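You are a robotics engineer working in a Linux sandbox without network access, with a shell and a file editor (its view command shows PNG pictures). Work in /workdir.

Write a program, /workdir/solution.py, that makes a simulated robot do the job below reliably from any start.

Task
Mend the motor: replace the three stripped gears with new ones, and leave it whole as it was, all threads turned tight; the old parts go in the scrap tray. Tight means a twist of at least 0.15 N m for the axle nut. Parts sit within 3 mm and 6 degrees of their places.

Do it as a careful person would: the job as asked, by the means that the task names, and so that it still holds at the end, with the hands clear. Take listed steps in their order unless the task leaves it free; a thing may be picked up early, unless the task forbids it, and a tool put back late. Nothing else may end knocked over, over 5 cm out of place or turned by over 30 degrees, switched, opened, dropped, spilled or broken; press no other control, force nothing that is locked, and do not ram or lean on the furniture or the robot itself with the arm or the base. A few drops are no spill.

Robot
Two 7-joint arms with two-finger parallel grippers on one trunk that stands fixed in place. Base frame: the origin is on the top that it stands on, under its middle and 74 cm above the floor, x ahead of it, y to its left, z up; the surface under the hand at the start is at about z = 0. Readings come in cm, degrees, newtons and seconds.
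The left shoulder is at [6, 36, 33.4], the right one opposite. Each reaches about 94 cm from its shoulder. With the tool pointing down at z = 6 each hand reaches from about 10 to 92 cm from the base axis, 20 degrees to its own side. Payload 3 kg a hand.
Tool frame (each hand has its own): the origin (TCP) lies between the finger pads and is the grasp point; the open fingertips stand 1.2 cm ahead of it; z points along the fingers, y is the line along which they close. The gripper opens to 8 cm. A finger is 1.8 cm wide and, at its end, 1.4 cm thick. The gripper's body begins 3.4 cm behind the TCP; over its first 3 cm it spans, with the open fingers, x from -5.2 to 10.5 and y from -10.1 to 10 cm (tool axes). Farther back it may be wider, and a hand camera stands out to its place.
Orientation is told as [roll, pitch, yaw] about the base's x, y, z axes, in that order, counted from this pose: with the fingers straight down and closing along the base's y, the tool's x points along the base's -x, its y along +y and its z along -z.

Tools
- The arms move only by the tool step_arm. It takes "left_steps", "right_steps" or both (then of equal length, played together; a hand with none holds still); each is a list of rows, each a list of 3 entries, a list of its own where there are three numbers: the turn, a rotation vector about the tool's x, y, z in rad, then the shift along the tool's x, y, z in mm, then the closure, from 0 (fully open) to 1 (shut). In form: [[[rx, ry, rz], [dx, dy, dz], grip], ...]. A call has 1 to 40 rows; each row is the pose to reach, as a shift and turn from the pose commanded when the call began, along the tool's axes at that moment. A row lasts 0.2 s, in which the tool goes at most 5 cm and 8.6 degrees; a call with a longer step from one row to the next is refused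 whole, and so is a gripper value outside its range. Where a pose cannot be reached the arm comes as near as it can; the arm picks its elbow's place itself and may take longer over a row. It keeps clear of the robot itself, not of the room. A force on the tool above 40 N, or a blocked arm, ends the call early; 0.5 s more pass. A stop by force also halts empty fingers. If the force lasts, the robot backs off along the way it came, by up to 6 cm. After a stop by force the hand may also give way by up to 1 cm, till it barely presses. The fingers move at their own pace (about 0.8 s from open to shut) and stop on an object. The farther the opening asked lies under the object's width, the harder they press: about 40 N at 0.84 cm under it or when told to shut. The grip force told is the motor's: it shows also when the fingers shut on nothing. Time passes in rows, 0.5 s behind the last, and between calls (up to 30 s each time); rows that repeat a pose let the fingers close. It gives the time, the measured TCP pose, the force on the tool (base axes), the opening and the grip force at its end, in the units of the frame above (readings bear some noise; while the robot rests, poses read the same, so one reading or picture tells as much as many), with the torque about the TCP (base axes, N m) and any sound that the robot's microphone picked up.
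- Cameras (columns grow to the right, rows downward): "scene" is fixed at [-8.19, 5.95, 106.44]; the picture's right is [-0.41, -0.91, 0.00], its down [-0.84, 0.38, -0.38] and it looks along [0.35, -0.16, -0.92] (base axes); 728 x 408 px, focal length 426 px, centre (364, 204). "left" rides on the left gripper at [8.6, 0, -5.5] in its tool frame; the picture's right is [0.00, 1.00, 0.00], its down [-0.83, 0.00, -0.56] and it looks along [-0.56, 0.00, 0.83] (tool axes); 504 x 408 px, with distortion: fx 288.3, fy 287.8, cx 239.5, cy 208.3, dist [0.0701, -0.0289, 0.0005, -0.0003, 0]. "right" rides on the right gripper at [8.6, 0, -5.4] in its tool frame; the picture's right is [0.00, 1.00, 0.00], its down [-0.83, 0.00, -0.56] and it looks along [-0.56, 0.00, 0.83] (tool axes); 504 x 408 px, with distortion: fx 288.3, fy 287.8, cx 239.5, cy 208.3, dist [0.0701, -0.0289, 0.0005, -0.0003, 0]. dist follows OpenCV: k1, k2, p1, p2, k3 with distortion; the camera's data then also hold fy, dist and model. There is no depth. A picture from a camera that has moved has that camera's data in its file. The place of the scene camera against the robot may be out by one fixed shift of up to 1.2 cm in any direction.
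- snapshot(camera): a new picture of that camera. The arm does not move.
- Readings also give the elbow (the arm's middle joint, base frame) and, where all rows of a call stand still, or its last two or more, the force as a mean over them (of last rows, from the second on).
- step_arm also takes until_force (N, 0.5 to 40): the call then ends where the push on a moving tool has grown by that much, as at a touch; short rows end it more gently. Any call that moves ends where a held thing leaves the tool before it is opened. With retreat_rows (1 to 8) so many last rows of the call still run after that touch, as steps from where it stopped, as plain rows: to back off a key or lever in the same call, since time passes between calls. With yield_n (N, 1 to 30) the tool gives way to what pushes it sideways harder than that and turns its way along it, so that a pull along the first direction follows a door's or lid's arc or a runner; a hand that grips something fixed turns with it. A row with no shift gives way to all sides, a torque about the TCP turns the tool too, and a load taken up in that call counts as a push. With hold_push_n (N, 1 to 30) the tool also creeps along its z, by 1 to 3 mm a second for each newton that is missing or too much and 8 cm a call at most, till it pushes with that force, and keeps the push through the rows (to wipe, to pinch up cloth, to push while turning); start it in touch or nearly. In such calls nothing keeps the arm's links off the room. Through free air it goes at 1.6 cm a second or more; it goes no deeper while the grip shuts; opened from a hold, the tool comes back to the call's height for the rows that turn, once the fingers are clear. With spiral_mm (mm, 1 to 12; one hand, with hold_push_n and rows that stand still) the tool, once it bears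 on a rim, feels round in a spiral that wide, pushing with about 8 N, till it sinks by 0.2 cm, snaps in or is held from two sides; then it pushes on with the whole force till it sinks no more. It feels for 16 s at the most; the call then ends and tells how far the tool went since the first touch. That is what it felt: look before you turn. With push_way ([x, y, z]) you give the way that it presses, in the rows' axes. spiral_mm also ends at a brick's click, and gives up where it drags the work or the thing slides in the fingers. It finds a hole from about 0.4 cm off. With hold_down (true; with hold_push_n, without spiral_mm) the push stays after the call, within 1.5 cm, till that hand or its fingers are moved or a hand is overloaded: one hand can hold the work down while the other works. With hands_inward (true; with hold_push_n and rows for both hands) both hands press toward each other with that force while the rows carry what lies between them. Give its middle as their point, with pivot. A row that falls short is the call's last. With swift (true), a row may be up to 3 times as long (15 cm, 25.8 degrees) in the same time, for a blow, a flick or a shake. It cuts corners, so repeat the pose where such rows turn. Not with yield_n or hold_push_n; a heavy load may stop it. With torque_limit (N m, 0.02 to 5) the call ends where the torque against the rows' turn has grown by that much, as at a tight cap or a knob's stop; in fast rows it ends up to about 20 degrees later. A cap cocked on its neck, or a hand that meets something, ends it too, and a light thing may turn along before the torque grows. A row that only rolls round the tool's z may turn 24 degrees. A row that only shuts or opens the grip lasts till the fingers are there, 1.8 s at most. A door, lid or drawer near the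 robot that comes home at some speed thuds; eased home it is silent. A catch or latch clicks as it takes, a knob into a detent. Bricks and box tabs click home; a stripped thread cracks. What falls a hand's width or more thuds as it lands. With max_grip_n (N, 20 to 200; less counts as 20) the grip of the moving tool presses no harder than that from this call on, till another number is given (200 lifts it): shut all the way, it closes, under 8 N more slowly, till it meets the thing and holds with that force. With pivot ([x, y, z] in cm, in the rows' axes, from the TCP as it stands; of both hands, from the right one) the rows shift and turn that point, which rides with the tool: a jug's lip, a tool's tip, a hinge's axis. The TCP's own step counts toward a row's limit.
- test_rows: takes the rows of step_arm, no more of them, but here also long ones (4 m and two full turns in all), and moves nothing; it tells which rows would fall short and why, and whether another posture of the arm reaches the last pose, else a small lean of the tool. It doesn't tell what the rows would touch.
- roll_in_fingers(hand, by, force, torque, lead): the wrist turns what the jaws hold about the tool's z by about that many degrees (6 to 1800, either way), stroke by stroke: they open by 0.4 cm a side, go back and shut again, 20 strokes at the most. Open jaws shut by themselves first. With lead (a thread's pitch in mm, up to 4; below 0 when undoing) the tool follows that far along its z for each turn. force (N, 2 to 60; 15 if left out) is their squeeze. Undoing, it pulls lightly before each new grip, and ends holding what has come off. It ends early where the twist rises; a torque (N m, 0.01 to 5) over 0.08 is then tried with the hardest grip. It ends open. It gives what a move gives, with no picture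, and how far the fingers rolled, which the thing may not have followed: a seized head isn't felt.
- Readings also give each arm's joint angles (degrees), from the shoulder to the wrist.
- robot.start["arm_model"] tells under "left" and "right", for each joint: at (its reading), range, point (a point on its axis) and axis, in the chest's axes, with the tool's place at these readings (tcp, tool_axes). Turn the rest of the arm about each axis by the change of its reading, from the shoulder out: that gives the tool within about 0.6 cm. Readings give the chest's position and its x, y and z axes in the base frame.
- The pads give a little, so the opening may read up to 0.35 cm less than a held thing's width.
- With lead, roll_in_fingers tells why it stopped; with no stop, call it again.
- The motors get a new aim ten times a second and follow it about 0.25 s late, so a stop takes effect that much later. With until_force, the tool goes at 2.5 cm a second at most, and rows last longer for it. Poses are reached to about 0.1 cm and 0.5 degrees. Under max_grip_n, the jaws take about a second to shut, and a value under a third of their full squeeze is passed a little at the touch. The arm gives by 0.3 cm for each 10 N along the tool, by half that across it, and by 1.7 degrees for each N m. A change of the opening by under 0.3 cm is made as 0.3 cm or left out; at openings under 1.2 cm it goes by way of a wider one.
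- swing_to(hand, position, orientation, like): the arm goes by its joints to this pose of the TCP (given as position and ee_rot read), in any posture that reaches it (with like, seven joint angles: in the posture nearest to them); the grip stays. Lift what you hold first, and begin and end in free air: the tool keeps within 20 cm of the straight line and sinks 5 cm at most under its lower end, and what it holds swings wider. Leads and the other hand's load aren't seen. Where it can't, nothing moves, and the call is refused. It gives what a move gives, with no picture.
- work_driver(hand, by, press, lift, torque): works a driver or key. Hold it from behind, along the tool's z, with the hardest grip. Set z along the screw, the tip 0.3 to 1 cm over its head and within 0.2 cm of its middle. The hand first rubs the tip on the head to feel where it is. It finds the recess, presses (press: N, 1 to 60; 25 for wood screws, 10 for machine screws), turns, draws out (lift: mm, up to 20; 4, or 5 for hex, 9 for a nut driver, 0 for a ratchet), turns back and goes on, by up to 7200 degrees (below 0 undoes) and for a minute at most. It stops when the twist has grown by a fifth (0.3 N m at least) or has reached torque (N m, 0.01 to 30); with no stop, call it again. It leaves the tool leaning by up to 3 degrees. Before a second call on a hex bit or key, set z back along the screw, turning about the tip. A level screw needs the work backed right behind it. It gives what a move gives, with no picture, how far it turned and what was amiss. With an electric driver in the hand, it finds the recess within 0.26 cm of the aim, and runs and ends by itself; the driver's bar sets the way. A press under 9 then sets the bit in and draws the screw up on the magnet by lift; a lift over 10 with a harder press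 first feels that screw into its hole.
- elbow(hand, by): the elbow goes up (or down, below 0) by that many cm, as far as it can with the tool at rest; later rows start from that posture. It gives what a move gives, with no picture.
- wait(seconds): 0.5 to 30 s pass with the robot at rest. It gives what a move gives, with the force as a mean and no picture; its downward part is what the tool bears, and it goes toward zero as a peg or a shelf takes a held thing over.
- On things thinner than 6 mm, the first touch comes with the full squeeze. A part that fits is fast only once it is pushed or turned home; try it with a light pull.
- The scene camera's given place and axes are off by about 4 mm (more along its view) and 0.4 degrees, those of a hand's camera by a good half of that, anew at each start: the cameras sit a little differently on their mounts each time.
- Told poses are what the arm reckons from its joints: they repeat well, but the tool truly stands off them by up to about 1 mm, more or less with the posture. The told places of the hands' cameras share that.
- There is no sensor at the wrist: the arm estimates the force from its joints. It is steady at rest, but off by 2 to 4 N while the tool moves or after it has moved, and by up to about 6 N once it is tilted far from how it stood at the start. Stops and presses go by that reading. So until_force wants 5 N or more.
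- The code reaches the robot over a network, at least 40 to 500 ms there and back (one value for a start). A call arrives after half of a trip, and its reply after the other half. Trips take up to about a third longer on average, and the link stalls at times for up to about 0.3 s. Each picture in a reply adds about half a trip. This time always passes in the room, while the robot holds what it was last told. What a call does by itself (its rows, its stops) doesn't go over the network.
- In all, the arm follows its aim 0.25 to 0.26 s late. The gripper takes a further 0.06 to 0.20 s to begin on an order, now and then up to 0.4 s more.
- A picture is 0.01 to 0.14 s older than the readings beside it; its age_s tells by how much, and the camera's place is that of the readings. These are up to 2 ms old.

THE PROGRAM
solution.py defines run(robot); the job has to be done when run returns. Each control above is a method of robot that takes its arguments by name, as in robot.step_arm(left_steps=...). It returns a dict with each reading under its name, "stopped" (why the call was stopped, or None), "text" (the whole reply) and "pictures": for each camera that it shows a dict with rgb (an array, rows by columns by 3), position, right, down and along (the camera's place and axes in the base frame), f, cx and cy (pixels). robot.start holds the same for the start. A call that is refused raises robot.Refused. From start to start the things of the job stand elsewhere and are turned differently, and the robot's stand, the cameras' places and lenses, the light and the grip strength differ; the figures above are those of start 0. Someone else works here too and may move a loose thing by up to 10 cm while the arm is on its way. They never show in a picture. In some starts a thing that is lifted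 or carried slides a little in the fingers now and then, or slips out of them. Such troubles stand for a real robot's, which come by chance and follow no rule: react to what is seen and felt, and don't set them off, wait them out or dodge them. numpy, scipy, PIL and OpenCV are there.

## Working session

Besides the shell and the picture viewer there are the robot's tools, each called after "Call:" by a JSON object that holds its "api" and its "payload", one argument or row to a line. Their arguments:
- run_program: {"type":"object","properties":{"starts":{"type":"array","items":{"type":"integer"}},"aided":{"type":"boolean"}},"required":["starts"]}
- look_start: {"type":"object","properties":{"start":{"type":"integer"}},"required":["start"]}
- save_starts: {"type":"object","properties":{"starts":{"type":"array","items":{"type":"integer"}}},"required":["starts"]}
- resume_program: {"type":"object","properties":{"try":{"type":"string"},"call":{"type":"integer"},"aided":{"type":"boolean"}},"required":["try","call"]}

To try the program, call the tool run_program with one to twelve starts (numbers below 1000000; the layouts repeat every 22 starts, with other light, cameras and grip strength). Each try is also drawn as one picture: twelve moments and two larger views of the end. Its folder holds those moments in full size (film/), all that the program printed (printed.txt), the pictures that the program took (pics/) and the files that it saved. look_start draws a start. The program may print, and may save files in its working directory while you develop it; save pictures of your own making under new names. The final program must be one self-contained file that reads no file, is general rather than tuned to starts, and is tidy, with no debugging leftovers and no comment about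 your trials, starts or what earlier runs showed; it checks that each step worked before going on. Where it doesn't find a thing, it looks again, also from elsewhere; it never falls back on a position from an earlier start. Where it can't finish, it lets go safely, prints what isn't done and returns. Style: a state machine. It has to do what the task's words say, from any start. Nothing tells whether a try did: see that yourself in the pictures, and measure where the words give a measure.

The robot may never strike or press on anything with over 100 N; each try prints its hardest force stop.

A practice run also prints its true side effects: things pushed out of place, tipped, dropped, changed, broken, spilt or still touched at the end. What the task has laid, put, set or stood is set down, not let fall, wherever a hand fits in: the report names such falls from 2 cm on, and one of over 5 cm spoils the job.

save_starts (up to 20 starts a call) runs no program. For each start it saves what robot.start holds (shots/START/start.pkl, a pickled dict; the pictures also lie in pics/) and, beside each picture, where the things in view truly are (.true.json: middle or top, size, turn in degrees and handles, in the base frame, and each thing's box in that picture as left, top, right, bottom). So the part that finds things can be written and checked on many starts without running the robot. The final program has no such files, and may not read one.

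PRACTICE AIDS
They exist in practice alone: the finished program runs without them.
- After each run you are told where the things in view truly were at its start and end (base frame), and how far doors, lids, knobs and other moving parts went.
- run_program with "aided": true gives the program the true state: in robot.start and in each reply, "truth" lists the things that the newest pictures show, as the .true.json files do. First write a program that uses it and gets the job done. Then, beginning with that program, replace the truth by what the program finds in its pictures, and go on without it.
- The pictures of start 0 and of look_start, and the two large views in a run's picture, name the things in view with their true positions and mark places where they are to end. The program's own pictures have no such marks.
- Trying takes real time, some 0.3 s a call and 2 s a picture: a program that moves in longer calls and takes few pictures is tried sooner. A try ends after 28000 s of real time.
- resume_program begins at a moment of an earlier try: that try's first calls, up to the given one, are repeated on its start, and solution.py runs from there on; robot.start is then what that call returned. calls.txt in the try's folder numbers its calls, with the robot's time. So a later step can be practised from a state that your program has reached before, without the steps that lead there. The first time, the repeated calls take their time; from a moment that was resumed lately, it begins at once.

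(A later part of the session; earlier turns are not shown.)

Call:
{"api": "run_program", "payload": {
  "starts": [220,221,222,223,224,225,226,227,228,229,230,231],
  "aided": true
}}

```text
start 220: the program ran to its end; ended at 1062 s after 537 calls; force stops 0; side effects: none; picture: runs/035_start220/film.png
truly, at the start (base frame, cm): planet gear middle [25.6, -20.7, 2.9], turned -96.0 degrees; planet gear middle [24.8, -28.2, 2.9], turned -65.0 degrees; planet gear middle [24.0, -35.6, 2.9], turned -34.0 degrees; hub shell middle [15.0, -8.0, 9.0], turned -90.0 degrees; axle nut middle [15.0, -8.0, 14.9], turned -90.0 degrees; mot scrap top [23.6, 16.8, 0.4], turned -75.0 degrees; hub motor leaflet middle [44.0, -8.0, 13.3], turned -90.0 degrees; yellow lead middle [38.2, -57.6, 0.3]; green lead middle [30.3, -57.5, 0.3]; white lead middle [45.9, -56.0, 0.3]
truly, at the end (base frame, cm): planet gear middle [25.6, -20.7, 2.9], turned -96.0 degrees; planet gear middle [24.8, -28.2, 2.9], turned -65.0 degrees; planet gear middle [24.0, -35.6, 2.9], turned -34.0 degrees; retaining plate middle [14.2, -8.0, 10.3], turned -90.0 degrees; hub shell middle [55.2, 19.8, 4.0], turned 131.0 degrees; axle spacer middle [51.9, 34.0, 0.7], turned -17.0 degrees; axle nut middle [56.1, 29.8, 0.6], turned 23.0 degrees; stripped gear middle [11.6, -8.0, 8.9], turned 179.0 degrees; stripped gear middle [16.7, -10.9, 8.9], turned -60.0 degrees; stripped gear middle [16.7, -5.1, 8.9], turned 60.0 degrees; hub motor core middle [15.0, -8.0, 8.0], turned -90.0 degrees; gear board middle [24.8, -28.2, 1.5], turned -96.0 degrees; hub motor leaflet middle [48.7, -9.6, 13.3], turned -104.0 degrees; scrap tray middle [23.6, 16.8, 1.5], turned -75.0 degrees
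search: hub shell not found
Not done: set_aside hub shell, set_aside retaining plate, scrap stripped gear, scrap stripped gear, scrap stripped gear, fit new gear, fit n

start 221: the program ran to its end; ended at 936 s after 413 calls; force stops 0; side effects: none; picture: runs/035_start221/film.png
truly, at the start (base frame, cm): planet gear middle [27.3, -22.9, 2.9], turned -106.0 degrees; planet gear middle [25.2, -30.1, 2.9], turned -75.0 degrees; planet gear middle [23.1, -37.3, 2.9], turned -44.0 degrees; hub shell middle [15.0, -8.0, 9.0], turned -90.0 degrees; axle nut middle [15.0, -8.0, 14.9], turned -90.0 degrees; mot scrap top [21.4, 12.5, 0.4], turned -94.0 degrees; hub motor leaflet middle [44.4, -8.1, 13.3], turned -88.0 degrees; gear board middle [25.2, -30.1, 1.5], turned -106.0 degrees; green lead middle [30.3, -57.5, 0.3]; yellow lead middle [38.2, -57.6, 0.3]; white lead middle [45.9, -56.0, 0.3]
truly, at the end (base frame, cm): hub shell middle [15.0, -8.0, 9.0], turned -90.0 degrees; axle spacer middle [15.0, -8.0, 13.6], turned -30.0 degrees; axle nut middle [15.0, -8.0, 14.9], turned -48.0 degrees; stripped gear middle [23.4, 10.0, 1.0], turned -180.0 degrees; stripped gear middle [21.4, 5.6, 1.0], turned -89.0 degrees; stripped gear middle [21.8, 15.0, 1.0], turned -50.0 degrees; mot scrap top [21.4, 12.5, 0.4], turned -94.0 degrees; scrap tray middle [21.4, 12.5, 1.5], turned -94.0 degrees; hub motor core middle [15.0, -8.0, 8.0], turned -90.0 degrees; hub motor leaflet middle [44.4, -8.1, 13.3], turned -88.0 degrees; yellow t-shirt middle [33.1, 44.1, 3.5], its own corners (two of the hem, then the upper outer ends) [[27.1, 41.7, 0.1], [32.2, 46.4, 0.1], [43.9, 43.1, 0.1], [35.5, 40.3, 0.1]], the middle of its top edge [34.7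, 41.9, 7.6], 17% lying open
FOUND [50.99 35.8   0.    0.    0.    0.02]
The motor is mended.

start 222: the program ran to its end; ended at 1304 s after 548 calls; force stops 0; side effects: none; picture: runs/035_start222/film.png
truly, at the start (base frame, cm): planet gear middle [23.8, -20.5, 2.9], turned -95.0 degrees; planet gear middle [23.2, -28.0, 2.9], turned -64.0 degrees; planet gear middle [22.5, -35.5, 2.9], turned -33.0 degrees; hub shell middle [15.0, -8.0, 9.0], turned -90.0 degrees; axle spacer middle [15.0, -8.0, 13.6], turned -90.0 degrees; axle nut middle [15.0, -8.0, 14.9], turned -90.0 degrees; mot scrap top [22.0, 15.1, 0.4], turned -82.0 degrees; hub motor leaflet middle [44.2, -6.6, 13.3], turned -94.0 degrees; green lead middle [30.3, -57.5, 0.3]; yellow lead middle [38.2, -57.6, 0.3]; blue lead middle [22.6, -57.6, 0.3]; white lead middle [45.9, -56.0, 0.3]; gear board middle [23.2, -28.0, 1.5], turned -95.0 degrees; green plug middle [32.3, -67.1, 0.6], turned 0.0 degrees; yellow plug middle [36.1, -67.1, 0.6], turned 0.0 degrees; green plug middle [28.3, -67.1, 0.6], turned 0.0 degrees
truly, at the end (base frame, cm): hub shell middle [15.0, -8.0, 9.0], turned -90.0 degrees; stripped gear middle [22.9, 10.5, 1.0], turned -90.0 degrees; stripped gear middle [21.8, 17.5, 1.0], turned -91.0 degrees; stripped gear middle [22.8, 10.6, 2.2], turned -80.0 degrees; mot scrap top [22.0, 15.1, 0.4], turned -82.0 degrees; scrap tray middle [22.0, 15.1, 1.5], turned -82.0 degrees; hub motor core middle [15.0, -8.0, 8.0], turned -90.0 degrees; hub motor leaflet middle [44.2, -6.6, 13.3], turned -94.0 degrees; gear board middle [23.2, -28.1, 1.5], turned -95.0 degrees; yellow t-shirt middle [33.1, 44.1, 3.5], its own corners (two of the hem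, then the upper outer ends) [[27.1, 41.7, 0.1], [32.2, 46.4, 0.1], [43.9, 43.1, 0.1], [35.5, 40.3, 0.1]], the middle of its top edge [34.7, 41.9, 7.6], 17% lying open
SPIRAL new gear [-0.04 -0.07 -0.09 -0.    0.09  0.01]
The motor is mended.

start 223: the program ran to its end; ended at 892 s after 402 calls; force stops 0; side effects: none; picture: runs/035_start223/film.png
truly, at the start (base frame, cm): planet gear middle [21.3, -15.4, 2.9], turned -92.0 degrees; planet gear middle [21.0, -22.9, 2.9], turned -61.0 degrees; planet gear middle [20.8, -30.3, 2.9], turned -30.0 degrees; hub shell middle [15.0, 2.0, 9.0], turned -90.0 degrees; axle nut middle [15.0, 2.0, 14.9], turned -90.0 degrees; mot scrap top [19.9, 27.4, 0.4], turned -97.0 degrees; hub motor leaflet middle [44.1, 2.6, 13.3], turned -75.0 degrees; white lead middle [45.9, -46.0, 0.3]
truly, at the end (base frame, cm): planet gear middle [21.3, -15.4, 2.9], turned -92.0 degrees; planet gear middle [21.0, -22.9, 2.9], turned -61.0 degrees; planet gear middle [20.8, -30.3, 2.9], turned -30.0 degrees; retaining plate middle [14.2, 2.0, 10.3], turned -90.0 degrees; hub shell middle [37.3, 4.8, 4.0], turned 43.0 degrees; axle spacer middle [50.0, 43.8, 0.7], turned 41.0 degrees; axle nut middle [28.0, -12.1, 0.6], turned 54.0 degrees; stripped gear middle [11.6, 2.0, 8.9], turned -180.0 degrees; stripped gear middle [16.7, -0.9, 8.9], turned -60.0 degrees; stripped gear middle [16.7, 4.9, 8.9], turned 60.0 degrees; green lead middle [30.3, -47.5, 0.3]; gear board middle [21.0, -22.8, 1.5], turned -92.0 degrees; blue lead middle [22.6, -47.6, 0.3]; yellow lead middle [38.2, -47.6, 0.3]; white lead middle [45.9, -46.0, 0.3]; green plug middle [28.3, -57.1, 0.6], turned 0.0 degrees
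search: hub shell not found
Not done: set_aside hub shell, set_aside retaining plate, scrap stripped gear, scrap stripped gear, scrap stripped gear, fit new gear, fit n

start 224: the program ran to its end; ended at 1700 s after 765 calls; force stops 0; side effects: none; picture: runs/035_start224/film.png
truly, at the start (base frame, cm): planet gear middle [23.6, -14.4, 2.9], turned -95.0 degrees; planet gear middle [22.9, -21.8, 2.9], turned -64.0 degrees; planet gear middle [22.2, -29.3, 2.9], turned -33.0 degrees; hub shell middle [15.0, 2.0, 9.0], turned -90.0 degrees; axle nut middle [15.0, 2.0, 14.9], turned -90.0 degrees; mot scrap top [24.6, 22.5, 0.4], turned -101.0 degrees; hub motor leaflet middle [44.0, 2.0, 13.3], turned -90.0 degrees
truly, at the end (base frame, cm): planet gear middle [23.6, -14.4, 2.9], turned -95.0 degrees; planet gear middle [22.9, -21.8, 2.9], turned -64.0 degrees; planet gear middle [22.2, -29.3, 2.9], turned -33.0 degrees; hub shell middle [15.0, 2.0, 9.0], turned -90.0 degrees; axle spacer middle [15.0, 2.0, 13.7], turned -90.0 degrees; gear board middle [22.9, -21.8, 1.5], turned -95.0 degrees; blue lead middle [22.6, -47.6, 0.3]; green lead middle [30.3, -47.5, 0.3]; yellow lead middle [38.2, -47.6, 0.3]; white lead middle [45.9, -46.0, 0.3]; blue plug middle [24.5, -57.1, 0.6], turned 0.0 degrees; green plug middle [28.3, -57.1, 0.6], turned 0.0 degrees; blue plug middle [20.5, -57.1, 0.6], turned 0.0 degrees; green plug middle [32.3, -57.1, 0.6], turned 0.0 degrees; yellow plug middle [36.1, -57.1, 0.6], turned 0.0 degrees; yellow plug middle [40.1, -57.1, 0.6], turned 0.0 degrees
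search: axle nut not found
Not done: set_aside axle nut, set_aside spacer, set_aside hub shell, set_aside retaining plate, scrap stripped gear, scrap stripped gear, sc

start 225: the program ran to its end; ended at 1129 s after 471 calls; force stops 0; side effects: none; picture: runs/035_start225/film.png
truly, at the start (base frame, cm): planet gear middle [27.3, -24.5, 2.9], turned -103.0 degrees; planet gear middle [25.7, -31.8, 2.9], turned -72.0 degrees; planet gear middle [24.0, -39.1, 2.9], turned -41.0 degrees; hub shell middle [15.0, -8.0, 9.0], turned -90.0 degrees; axle spacer middle [15.0, -8.0, 13.6], turned -90.0 degrees; axle nut middle [15.0, -8.0, 14.9], turned -90.0 degrees; hub motor leaflet middle [45.1, -6.3, 13.3], turned -85.0 degrees; green lead middle [30.3, -57.5, 0.3]; yellow lead middle [38.2, -57.6, 0.3]
truly, at the end (base frame, cm): hub shell middle [15.0, -8.0, 9.0], turned -90.0 degrees; axle spacer middle [15.0, -8.0, 13.6], turned -163.0 degrees; axle nut middle [15.0, -8.0, 14.9], turned 7.0 degrees; stripped gear middle [23.5, 9.5, 2.2], turned -70.0 degrees; stripped gear middle [23.2, 14.9, 1.0], turned -91.0 degrees; stripped gear middle [22.7, 22.3, 1.0], turned -50.0 degrees; mot scrap top [23.1, 17.3, 0.4], turned -88.0 degrees; scrap tray middle [23.1, 17.3, 1.5], turned -88.0 degrees; hub motor core middle [15.0, -8.0, 8.0], turned -90.0 degrees; hub motor leaflet middle [45.1, -6.3, 13.3], turned -85.0 degrees
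FOUND [ 23.35   9.22   1.63  32.51  11.59 153.93]
The motor is mended.

start 226: the program ran to its end; ended at 1350 s after 548 calls; force stops 0; side effects: none; picture: runs/035_start226/film.png
truly, at the start (base frame, cm): planet gear middle [24.9, -26.2, 2.9], turned -82.0 degrees; planet gear middle [25.9, -33.6, 2.9], turned -51.0 degrees; planet gear middle [27.0, -41.0, 2.9], turned -20.0 degrees; hub shell middle [15.0, -8.0, 9.0], turned -90.0 degrees; axle nut middle [15.0, -8.0, 14.9], turned -90.0 degrees; mot scrap top [20.5, 17.9, 0.4], turned -106.0 degrees; hub motor leaflet middle [44.3, -8.2, 13.3], turned -90.0 degrees; yellow lead middle [38.2, -57.6, 0.3]; green lead middle [30.3, -57.5, 0.3]; white lead middle [45.9, -56.0, 0.3]; yellow plug middle [36.1, -67.1, 0.6], turned 0.0 degrees; white plug middle [43.9, -65.6, 0.6], turned 0.0 degrees; yellow plug middle [40.1, -67.1, 0.6], turned 0.0 degrees
truly, at the end (base frame, cm): hub shell middle [15.0, -8.0, 9.0], turned -90.0 degrees; stripped gear middle [21.9, 14.7, 1.0], turned -15.0 degrees; stripped gear middle [18.7, 10.8, 1.0], turned -105.0 degrees; stripped gear middle [21.2, 19.9, 1.0], turned -64.0 degrees; mot scrap top [20.5, 17.9, 0.4], turned -106.0 degrees; scrap tray middle [20.5, 17.9, 1.5], turned -106.0 degrees; hub motor core middle [15.0, -8.0, 8.0], turned -90.0 degrees; hub motor leaflet middle [44.3, -8.2, 13.3], turned -90.0 degrees; yellow t-shirt middle [33.1, 44.1, 3.5], its own corners (two of the hem, then the upper outer ends) [[27.1, 41.7, 0.1], [32.2, 46.4, 0.1], [43.9, 43.1, 0.1], [35.6, 40.2, 0.1]], the middle of its top edge [34.7, 41.9, 7.6], 17% lying open
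SPIRAL axle nut [-0.    0.   -0.06 -0.3  -0.1  -0.1 ]
The motor is mended.

start 227: the program ran to its end; ended at 1535 s after 638 calls; force stops 0; side effects: none; picture: runs/035_start227/film.png
truly, at the start (base frame, cm): planet gear middle [27.0, -22.8, 2.9], turned -100.0 degrees; planet gear middle [25.7, -30.2, 2.9], turned -69.0 degrees; planet gear middle [24.4, -37.6, 2.9], turned -38.0 degrees; hub shell middle [15.0, -8.0, 9.0], turned -90.0 degrees; axle nut middle [15.0, -8.0, 14.9], turned -90.0 degrees; mot scrap top [18.2, 17.6, 0.4], turned -115.0 degrees; hub motor leaflet middle [43.8, -6.0, 13.3], turned -91.0 degrees; white lead middle [45.9, -56.0, 0.3]; yellow lead middle [38.2, -57.6, 0.3]; green lead middle [30.3, -57.5, 0.3]; white plug middle [43.9, -65.6, 0.6], turned 0.0 degrees; white plug middle [47.9, -65.6, 0.6], turned 0.0 degrees; yellow plug middle [40.1, -67.1, 0.6], turned 0.0 degrees
truly, at the end (base frame, cm): hub shell middle [15.0, -8.0, 9.0], turned -90.0 degrees; axle nut middle [15.0, -8.0, 14.9], turned -110.0 degrees; stripped gear middle [19.4, 14.2, 1.0], turned -26.0 degrees; stripped gear middle [14.6, 16.0, 1.0], turned -42.0 degrees; stripped gear middle [14.5, 11.3, 1.0], turned -105.0 degrees; mot scrap top [17.0, 17.9, 0.4], turned -111.0 degrees; scrap tray middle [17.0, 17.9, 1.5], turned -111.0 degrees; hub motor core middle [15.0, -8.0, 8.0], turned -90.0 degrees; hub motor leaflet middle [48.6, -8.9, 13.3], turned -104.0 degrees; yellow t-shirt middle [33.1, 44.1, 3.5], its own corners (two of the hem, then the upper outer ends) [[27.1, 41.7, 0.1], [32.2, 46.4, 0.1], [43.9, 43.1, 0.1], [35.5, 40.3, 0.1]], the middle of its top edge [34.7, 41.9, 7.6], 17% lying open
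FOUND [ 19.44  14.17   0.44   0.     0.   120.76]
The motor is mended.

start 228: the program ran to its end; ended at 1947 s after 852 calls; force stops 0; side effects: mot worn0 was dropped, not set down; picture: runs/035_start228/film.png
truly, at the start (base frame, cm): planet gear middle [22.4, -14.7, 2.9], turned -88.0 degrees; planet gear middle [22.7, -22.2, 2.9], turned -57.0 degrees; planet gear middle [23.0, -29.7, 2.9], turned -26.0 degrees; hub shell middle [15.0, 2.0, 9.0], turned -90.0 degrees; axle nut middle [15.0, 2.0, 14.9], turned -90.0 degrees; mot scrap top [24.4, 27.1, 0.4], turned -101.0 degrees; hub motor leaflet middle [45.4, 4.9, 13.3], turned -91.0 degrees
truly, at the end (base frame, cm): planet gear middle [22.4, -14.7, 2.9], turned -88.0 degrees; planet gear middle [22.7, -22.2, 2.9], turned -57.0 degrees; planet gear middle [23.0, -29.7, 2.9], turned -26.0 degrees; retaining plate middle [53.6, 55.2, 0.7], turned -38.0 degrees; hub shell middle [48.0, 42.0, 4.0], turned 33.0 degrees; axle spacer middle [62.0, 43.9, 0.7], turned 39.0 degrees; axle nut middle [28.1, 7.9, 0.6], turned -172.0 degrees; stripped gear middle [15.5, 27.9, 0.6], turned 137.0 degrees; stripped gear middle [16.7, -0.9, 8.9], turned -60.0 degrees; stripped gear middle [16.7, 4.9, 8.9], turned 59.0 degrees; mot scrap top [24.4, 27.1, 0.4], turned -101.0 degrees; yellow t-shirt middle [33.1, 54.1, 3.4], its own corners (two of the hem, then the upper outer ends) [[27.1, 51.7, 0.1], [32.2, 56.4, 0.1], [43.9, 53.1, 0.1], [35.5, 50.3, 0.1]], the middle of its top edge [35.0, 51.7, 7.3], 17% lying open
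search: stripped gear not found
Not done: scrap stripped gear, scrap stripped gear, scrap stripped gear, fit new gear, fit new gear, fit new gear, fit retaining plate, fit

start 229: the program ran to its end; ended at 1068 s after 486 calls; force stops 0; side effects: mot worn2 was dropped, not set down; picture: runs/035_start229/film.png
truly, at the start (base frame, cm): planet gear middle [22.9, -20.7, 2.9], turned -93.0 degrees; planet gear middle [22.5, -28.2, 2.9], turned -62.0 degrees; planet gear middle [22.1, -35.7, 2.9], turned -31.0 degrees; hub shell middle [15.0, -8.0, 9.0], turned -90.0 degrees; axle spacer middle [15.0, -8.0, 13.6], turned -90.0 degrees; axle nut middle [15.0, -8.0, 14.9], turned -90.0 degrees; mot scrap top [22.4, 16.1, 0.4], turned -98.0 degrees; hub motor leaflet middle [43.0, -7.0, 13.3], turned -88.0 degrees; yellow lead middle [38.2, -57.6, 0.3]; white lead middle [45.9, -56.0, 0.3]; green lead middle [30.3, -57.5, 0.3]; white plug middle [43.9, -65.6, 0.6], turned 0.0 degrees; yellow plug middle [40.1, -67.1, 0.6], turned 0.0 degrees; white plug middle [47.9, -65.6, 0.6], turned 0.0 degrees; yellow plug middle [36.1, -67.1, 0.6], turned 0.0 degrees; blue lead middle [22.6, -57.6, 0.3]
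truly, at the end (base frame, cm): hub shell middle [15.0, -8.0, 9.0], turned -90.0 degrees; stripped gear middle [21.5, 8.7, 1.0], turned -105.0 degrees; stripped gear middle [24.3, 17.6, 1.0], turned -15.0 degrees; stripped gear middle [18.3, 15.3, 1.0], turned -3.0 degrees; mot scrap top [22.4, 16.1, 0.4], turned -98.0 degrees; scrap tray middle [22.4, 16.1, 1.5], turned -98.0 degrees; hub motor core middle [15.0, -8.0, 8.0], turned -90.0 degrees; hub motor leaflet middle [43.0, -7.0, 13.3], turned -88.0 degrees; gear board middle [22.5, -28.2, 1.5], turned -93.0 degrees
CAUGHT spacer [-0.03  0.01  0.98 -0.1  -0.11 -0.3 ]
The motor is mended.

start 230: the program ran to its end; ended at 1132 s after 476 calls; force stops 0; side effects: none; picture: runs/035_start230/film.png
truly, at the start (base frame, cm): planet gear middle [20.5, -3.2, 2.9], turned -80.0 degrees; planet gear middle [21.8, -10.6, 2.9], turned -49.0 degrees; hub shell middle [15.0, 12.0, 9.0], turned -90.0 degrees; axle spacer middle [15.0, 12.0, 13.6], turned -90.0 degrees; axle nut middle [15.0, 12.0, 14.9], turned -90.0 degrees; mot scrap top [25.0, 32.9, 0.4], turned -92.0 degrees; hub motor leaflet middle [43.3, 12.2, 13.3], turned -90.0 degrees; yellow t-shirt middle [33.1, 64.1, 3.5], its own corners (two of the hem, then the upper outer ends) [[27.1, 61.7, 0.1], [32.2, 66.4, 0.1], [43.9, 63.1, 0.1], [35.5, 60.3, 0.1]], the middle of its top edge [34.7, 61.9, 7.6], 17% lying open
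truly, at the end (base frame, cm): planet gear middle [11.6, 12.0, 8.9], turned -7.0 degrees; planet gear middle [16.7, 9.1, 8.9], turned 153.0 degrees; planet gear middle [16.7, 14.9, 8.9], turned 6.0 degrees; hub shell middle [15.0, 12.0, 9.0], turned -90.0 degrees; axle spacer middle [15.0, 12.0, 13.6], turned -109.0 degrees; axle nut middle [15.0, 12.0, 14.9], turned -49.0 degrees; stripped gear middle [27.2, 35.3, 1.0], turned -165.0 degrees; stripped gear middle [25.2, 30.8, 1.0], turned 19.0 degrees; stripped gear middle [25.1, 30.6, 2.2], turned 119.0 degrees; mot scrap top [25.0, 32.9, 0.4], turned -92.0 degrees; scrap tray middle [25.0, 32.9, 1.5], turned -92.0 degrees; hub motor leaflet middle [43.3, 12.2, 13.3], turned -90.0 degrees; hub motor core middle [15.0, 12.0, 8.0], turned -90.0 degrees; yellow t-shirt middle [33.1, 64.1, 3.5], its own corners (two of the hem, then the upper outer ends) [[27.1, 61.7, 0.1], [32.2, 66.4, 0.1], [43.9, 63.1, 0.1], [35.5, 60.3, 0.1]], the middle of its top edge [34.7, 61.9, 7.6], 17% lying open
SPIRAL axle nut [-0.03  0.04 -0.03  0.1   0.41 -0.  ]
The motor is mended.

start 231: the program ran to its end; ended at 2179 s after 1178 calls; force stops 0; side effects: mot worn1 was dropped, not set down; picture: runs/035_start231/film.png
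truly, at the start (base frame, cm): planet gear middle [23.5, -13.9, 2.9], turned -90.0 degrees; planet gear middle [23.5, -21.4, 2.9], turned -59.0 degrees; planet gear middle [23.6, -28.9, 2.9], turned -28.0 degrees; hub shell middle [15.0, 2.0, 9.0], turned -90.0 degrees; axle nut middle [15.0, 2.0, 14.9], turned -90.0 degrees; mot scrap top [25.9, 27.8, 0.4], turned -91.0 degrees; hub motor leaflet middle [45.6, 1.9, 13.3], turned -85.0 degrees; scrap tray middle [25.9, 27.8, 1.5], turned -91.0 degrees
truly, at the end (base frame, cm): planet gear middle [11.7, 0.8, 10.5], turned 177.0 degrees; planet gear middle [23.5, -21.4, 2.9], turned -58.0 degrees; planet gear middle [23.6, -28.9, 2.9], turned -27.0 degrees; retaining plate middle [50.8, 62.4, 0.7], turned 121.0 degrees; hub shell middle [48.8, 38.9, 4.0], turned 34.0 degrees; axle spacer middle [54.1, 51.9, 0.7], turned -42.0 degrees; axle nut middle [62.0, 42.0, 0.6], turned -144.0 degrees; stripped gear middle [29.4, 24.5, 1.0], turned -1.0 degrees; stripped gear middle [22.2, 25.0, 1.0], turned 36.0 degrees; stripped gear middle [26.0, 20.5, 1.0], turned -80.0 degrees; mot scrap top [25.9, 27.8, 0.4], turned -91.0 degrees; yellow t-shirt middle [33.2, 54.2, 2.9], its own corners (two of the hem, then the upper outer ends) [[27.0, 51.8, 0.1], [32.1, 56.5, 0.1], [45.0, 54.1, 0.1], [35.6, 50.2, 0.1]], the middle of its top edge [34.6, 51.6, 4.9], 18% lying open
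search: new gear not found
Not done: fit new gear, fit new gear, fit new gear, fit retaining plate, fit hub shell, fit spacer, fit axle nut
```

```bash
cd /workdir && ls && ls runs | tail -30 && cat build.sh && cat dev/devwrap.py
```

```text
__pycache__
build.sh
dev
pics
runs
shots
solution.py
src
src_v1
src_v2
src_v3
src_v4
src_v5
src_v6
start0
v
033_start193
033_start195
033_start201
033_start207
033_start208
033_start210
034_start155
034_start157
034_start159
034_start165
034_start170
034_start180
034_start184
034_start190
034_start191
034_start201
034_start207
034_start208
035_start220
035_start221
035_start222
035_start223
035_start224
035_start225
035_start226
035_start227
035_start228
035_start229
035_start230
035_start231
#!/bin/bash
# usage: build.sh dev|final
cd /workdir
python - $1 <<'P'
import sys
files=['src/a_head.py','src/b_arm.py','src/c_eyes.py','src/d_job.py']+(['dev/devwrap.py'] if sys.argv[1]=='dev' else [])
text='\n\n\n'.join(open(f).read().strip('\n') for f in files)+'\n'
if sys.argv[1]=='final': text=''.join(l for l in text.splitlines(True) if not l.rstrip().endswith('# dev'))
open('/workdir/solution.py','w').write(text)
P
python -m py_compile solution.py


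# ---- development wrapper
import pickle as _pk, time as _tm, sys as _sys, traceback as _tb
_CHAOS = 0.3
_ONLY = None
_SEED = 5
_TIP = False
if _TIP:
    _set_aside, _survey = Job.set_aside, Job.survey
    def survey(self):
        state = _survey(self)
        self.moves = [(self.nut, self.set_aside), (self.spacer, self.set_aside)]
        self.unchecked = []; self.tipped = set()
        return state
    def set_aside(self):
        if self.part.kind.name not in self.tipped:
            self.tipped.add(self.part.kind.name); rng = self.robot.rng; arm = self.arm
            spot = self.shell_spot + rng.uniform(-4, 4, 2) + [4, 0]
            goals = [pose_at(spot, rng.uniform(9, 13), arm.easy_yaw(spot) + arm.side * rng.uniform(-10, 150), rng.uniform(65, 85)) for _ in range(200)]
            goals = [g for g in goals if self.gaps(self.outline(), g).min() > 2.5]
            self.travel([pose_at(spot, 16, arm.easy_yaw(spot))], 0)
            for g in goals[:20]:
                if arm.can_follow([pose_at(spot, 16, g[5]), at_height(g, 16), g]):
                    arm.move(pose_at(spot, 16, g[5]), at_height(g, 16), g); print('TIP drop', g)
                    arm.set_opening(4); held, self.held = self.held, None
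                    self.part.pose = pose_of(frame(arm.pose) @ held)
                    arm.move(at_height(g, 18), pose_at(spot, 18, g[5]))
                    raise Setback('tipped on purpose')
        return _set_aside(self)
    Job.set_aside, Job.survey = set_aside, survey
def _job():
    fr = _sys._getframe(1); last = None
    while fr is not None:
        if fr.f_code.co_name == 'attempt': return fr.f_locals['self'], last
        last = fr.f_code.co_name; fr = fr.f_back
    return None, ''
class _Log:
    def chaos(self, kw):
        job, state = _job()
        if not _CHAOS or job is None or job.held is None or len(kw) > 1 or state not in ('lift', 'set_aside', 'scrap', 'fit'): return False
        key = list(kw)[0]; rows = kw[key]; move = len(job.moves)
        if move not in self.plan:
            self.plan[move] = int(self.rng.integers(3, 36)) if self.rng.random() < _CHAOS and (_ONLY is None or job.part.kind.name in _ONLY) else 10 ** 6
        if rows[0][2] < 1 or len(rows) < 2: return False
        k = self.plan[move]; self.plan[move] -= len(rows)
        if k >= len(rows): return False
        self.plan[move] = 10 ** 6
        g = 1 - (job.arm.width + 1.2) / 8
        kw[key] = rows[:k] + [[r[0], r[1], g] for r in rows[k:k + 3]]
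        return True
    def __init__(self, robot):
        self.plan = {}; self.rng = np.random.default_rng(int(robot.start['pictures']['scene']['rgb'].sum()) + _SEED)
        self._r = robot; self.start = robot.start; self.Refused = robot.Refused; self.last = dict(robot.start); self.n = 0; self.k = 0; self.t0 = _tm.time()
    def __getattr__(self, name):
        f = getattr(self._r, name)
        def call(**kw):
            drop = name == 'step_arm' and self.chaos(kw)
            r = f(**kw); self.n += 1
            if drop:
                r = dict(f(**{list(kw)[0]: [[[0, 0, 0], [0, 0, 0], 1]]})); r['stopped'] = 'CHAOS the held thing left the tool'; self.n += 1
                print('CHAOS drop')
            if name == 'test_rows':
                t = r['text']
                if 'every row' not in t: print('   test:', t[:150].replace('\n', ' '))
                return r
            self.last.update(r)
            if name == 'snapshot':
                cam = kw['camera']; p = dict(r['pictures'][cam]); p['truth'] = r.get('truth'); p['cam'] = cam
                if cam != 'scene':
                    p['tcp'] = self.last[cam + '_position']; p['ee'] = self.last[cam + '_ee_rot']; p['width'] = self.last[cam + '_grip_width']; p['squeeze'] = self.last[cam + '_grip_force']
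                job, p['state'] = _job()
                p['part'] = job.moves[0][0].kind.name if job is not None and job.moves else ''
                tag = f"s{self.k:03d}_{p['state']}_{p['part'].split(' ')[0]}"; self.k += 1
                rgb = p.pop('rgb'); _pk.dump(p, open(tag + '.pkl', 'wb')); cv2.imwrite(tag + '.png', rgb[..., ::-1])
                print('   pic', tag, f'(call {self.n})')
                return r
            hand = kw.get('hand') or ('left' if 'left_steps' in kw else 'right' if 'right_steps' in kw else None)
            msg = ' '.join(str(r[hand + '_' + k]).replace(' ', '') for k in ('position', 'ee_rot', 'force', 'grip_width', 'joint angles')) if hand else ''
            std = ('t:', 'chest', 'taken', 'head pan', 'stopped') + tuple(h + k for h in ('left', 'right') for k in ('_position', '_ee_rot', '_force:', '_mean', '_torque', '_grip_', '_joint', '_elbow', ' joints allow'))
            extra = [l[:160] for l in r['text'].split('\n') if not l.startswith(std + ('stops so far', 'hardest press')) and not (name == 'elbow' and 'out of reach' in l)]
            stop = (r['stopped'] or '').replace('the force on the tool changed by as much as was asked', 'touch').split('; the commanded')[0]
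            print('  #', self.n, r.get('t'), f'r{_tm.time() - self.t0:.0f}', name if name != 'step_arm' else '', {k: v for k, v in kw.items() if 'steps' not in k and k not in ('hand', 'like', 'position', 'orientation')} or '', msg, 'STOP ' + stop if stop else '', extra or '')
            return r
        return call
_run = run
def run(robot):
    np.set_printoptions(precision=2, suppress=True, linewidth=200)
    t = _tm.time(); out = _sys.stdout; _sys.stdout = open('log.txt', 'w', buffering=1)
    try: _run(_Log(robot))
    except Exception: _tb.print_exc(file=_sys.stdout)
    print('real seconds', round(_tm.time() - t))
    _sys.stdout.close(); _sys.stdout = out
    lines = [l[:140] for l in open('log.txt').read().split('\n') if l and not l.startswith(('  #', '   pic', '   test', 'STATE', '  .'))]
    print('\n'.join(lines[-3:-1]))
```

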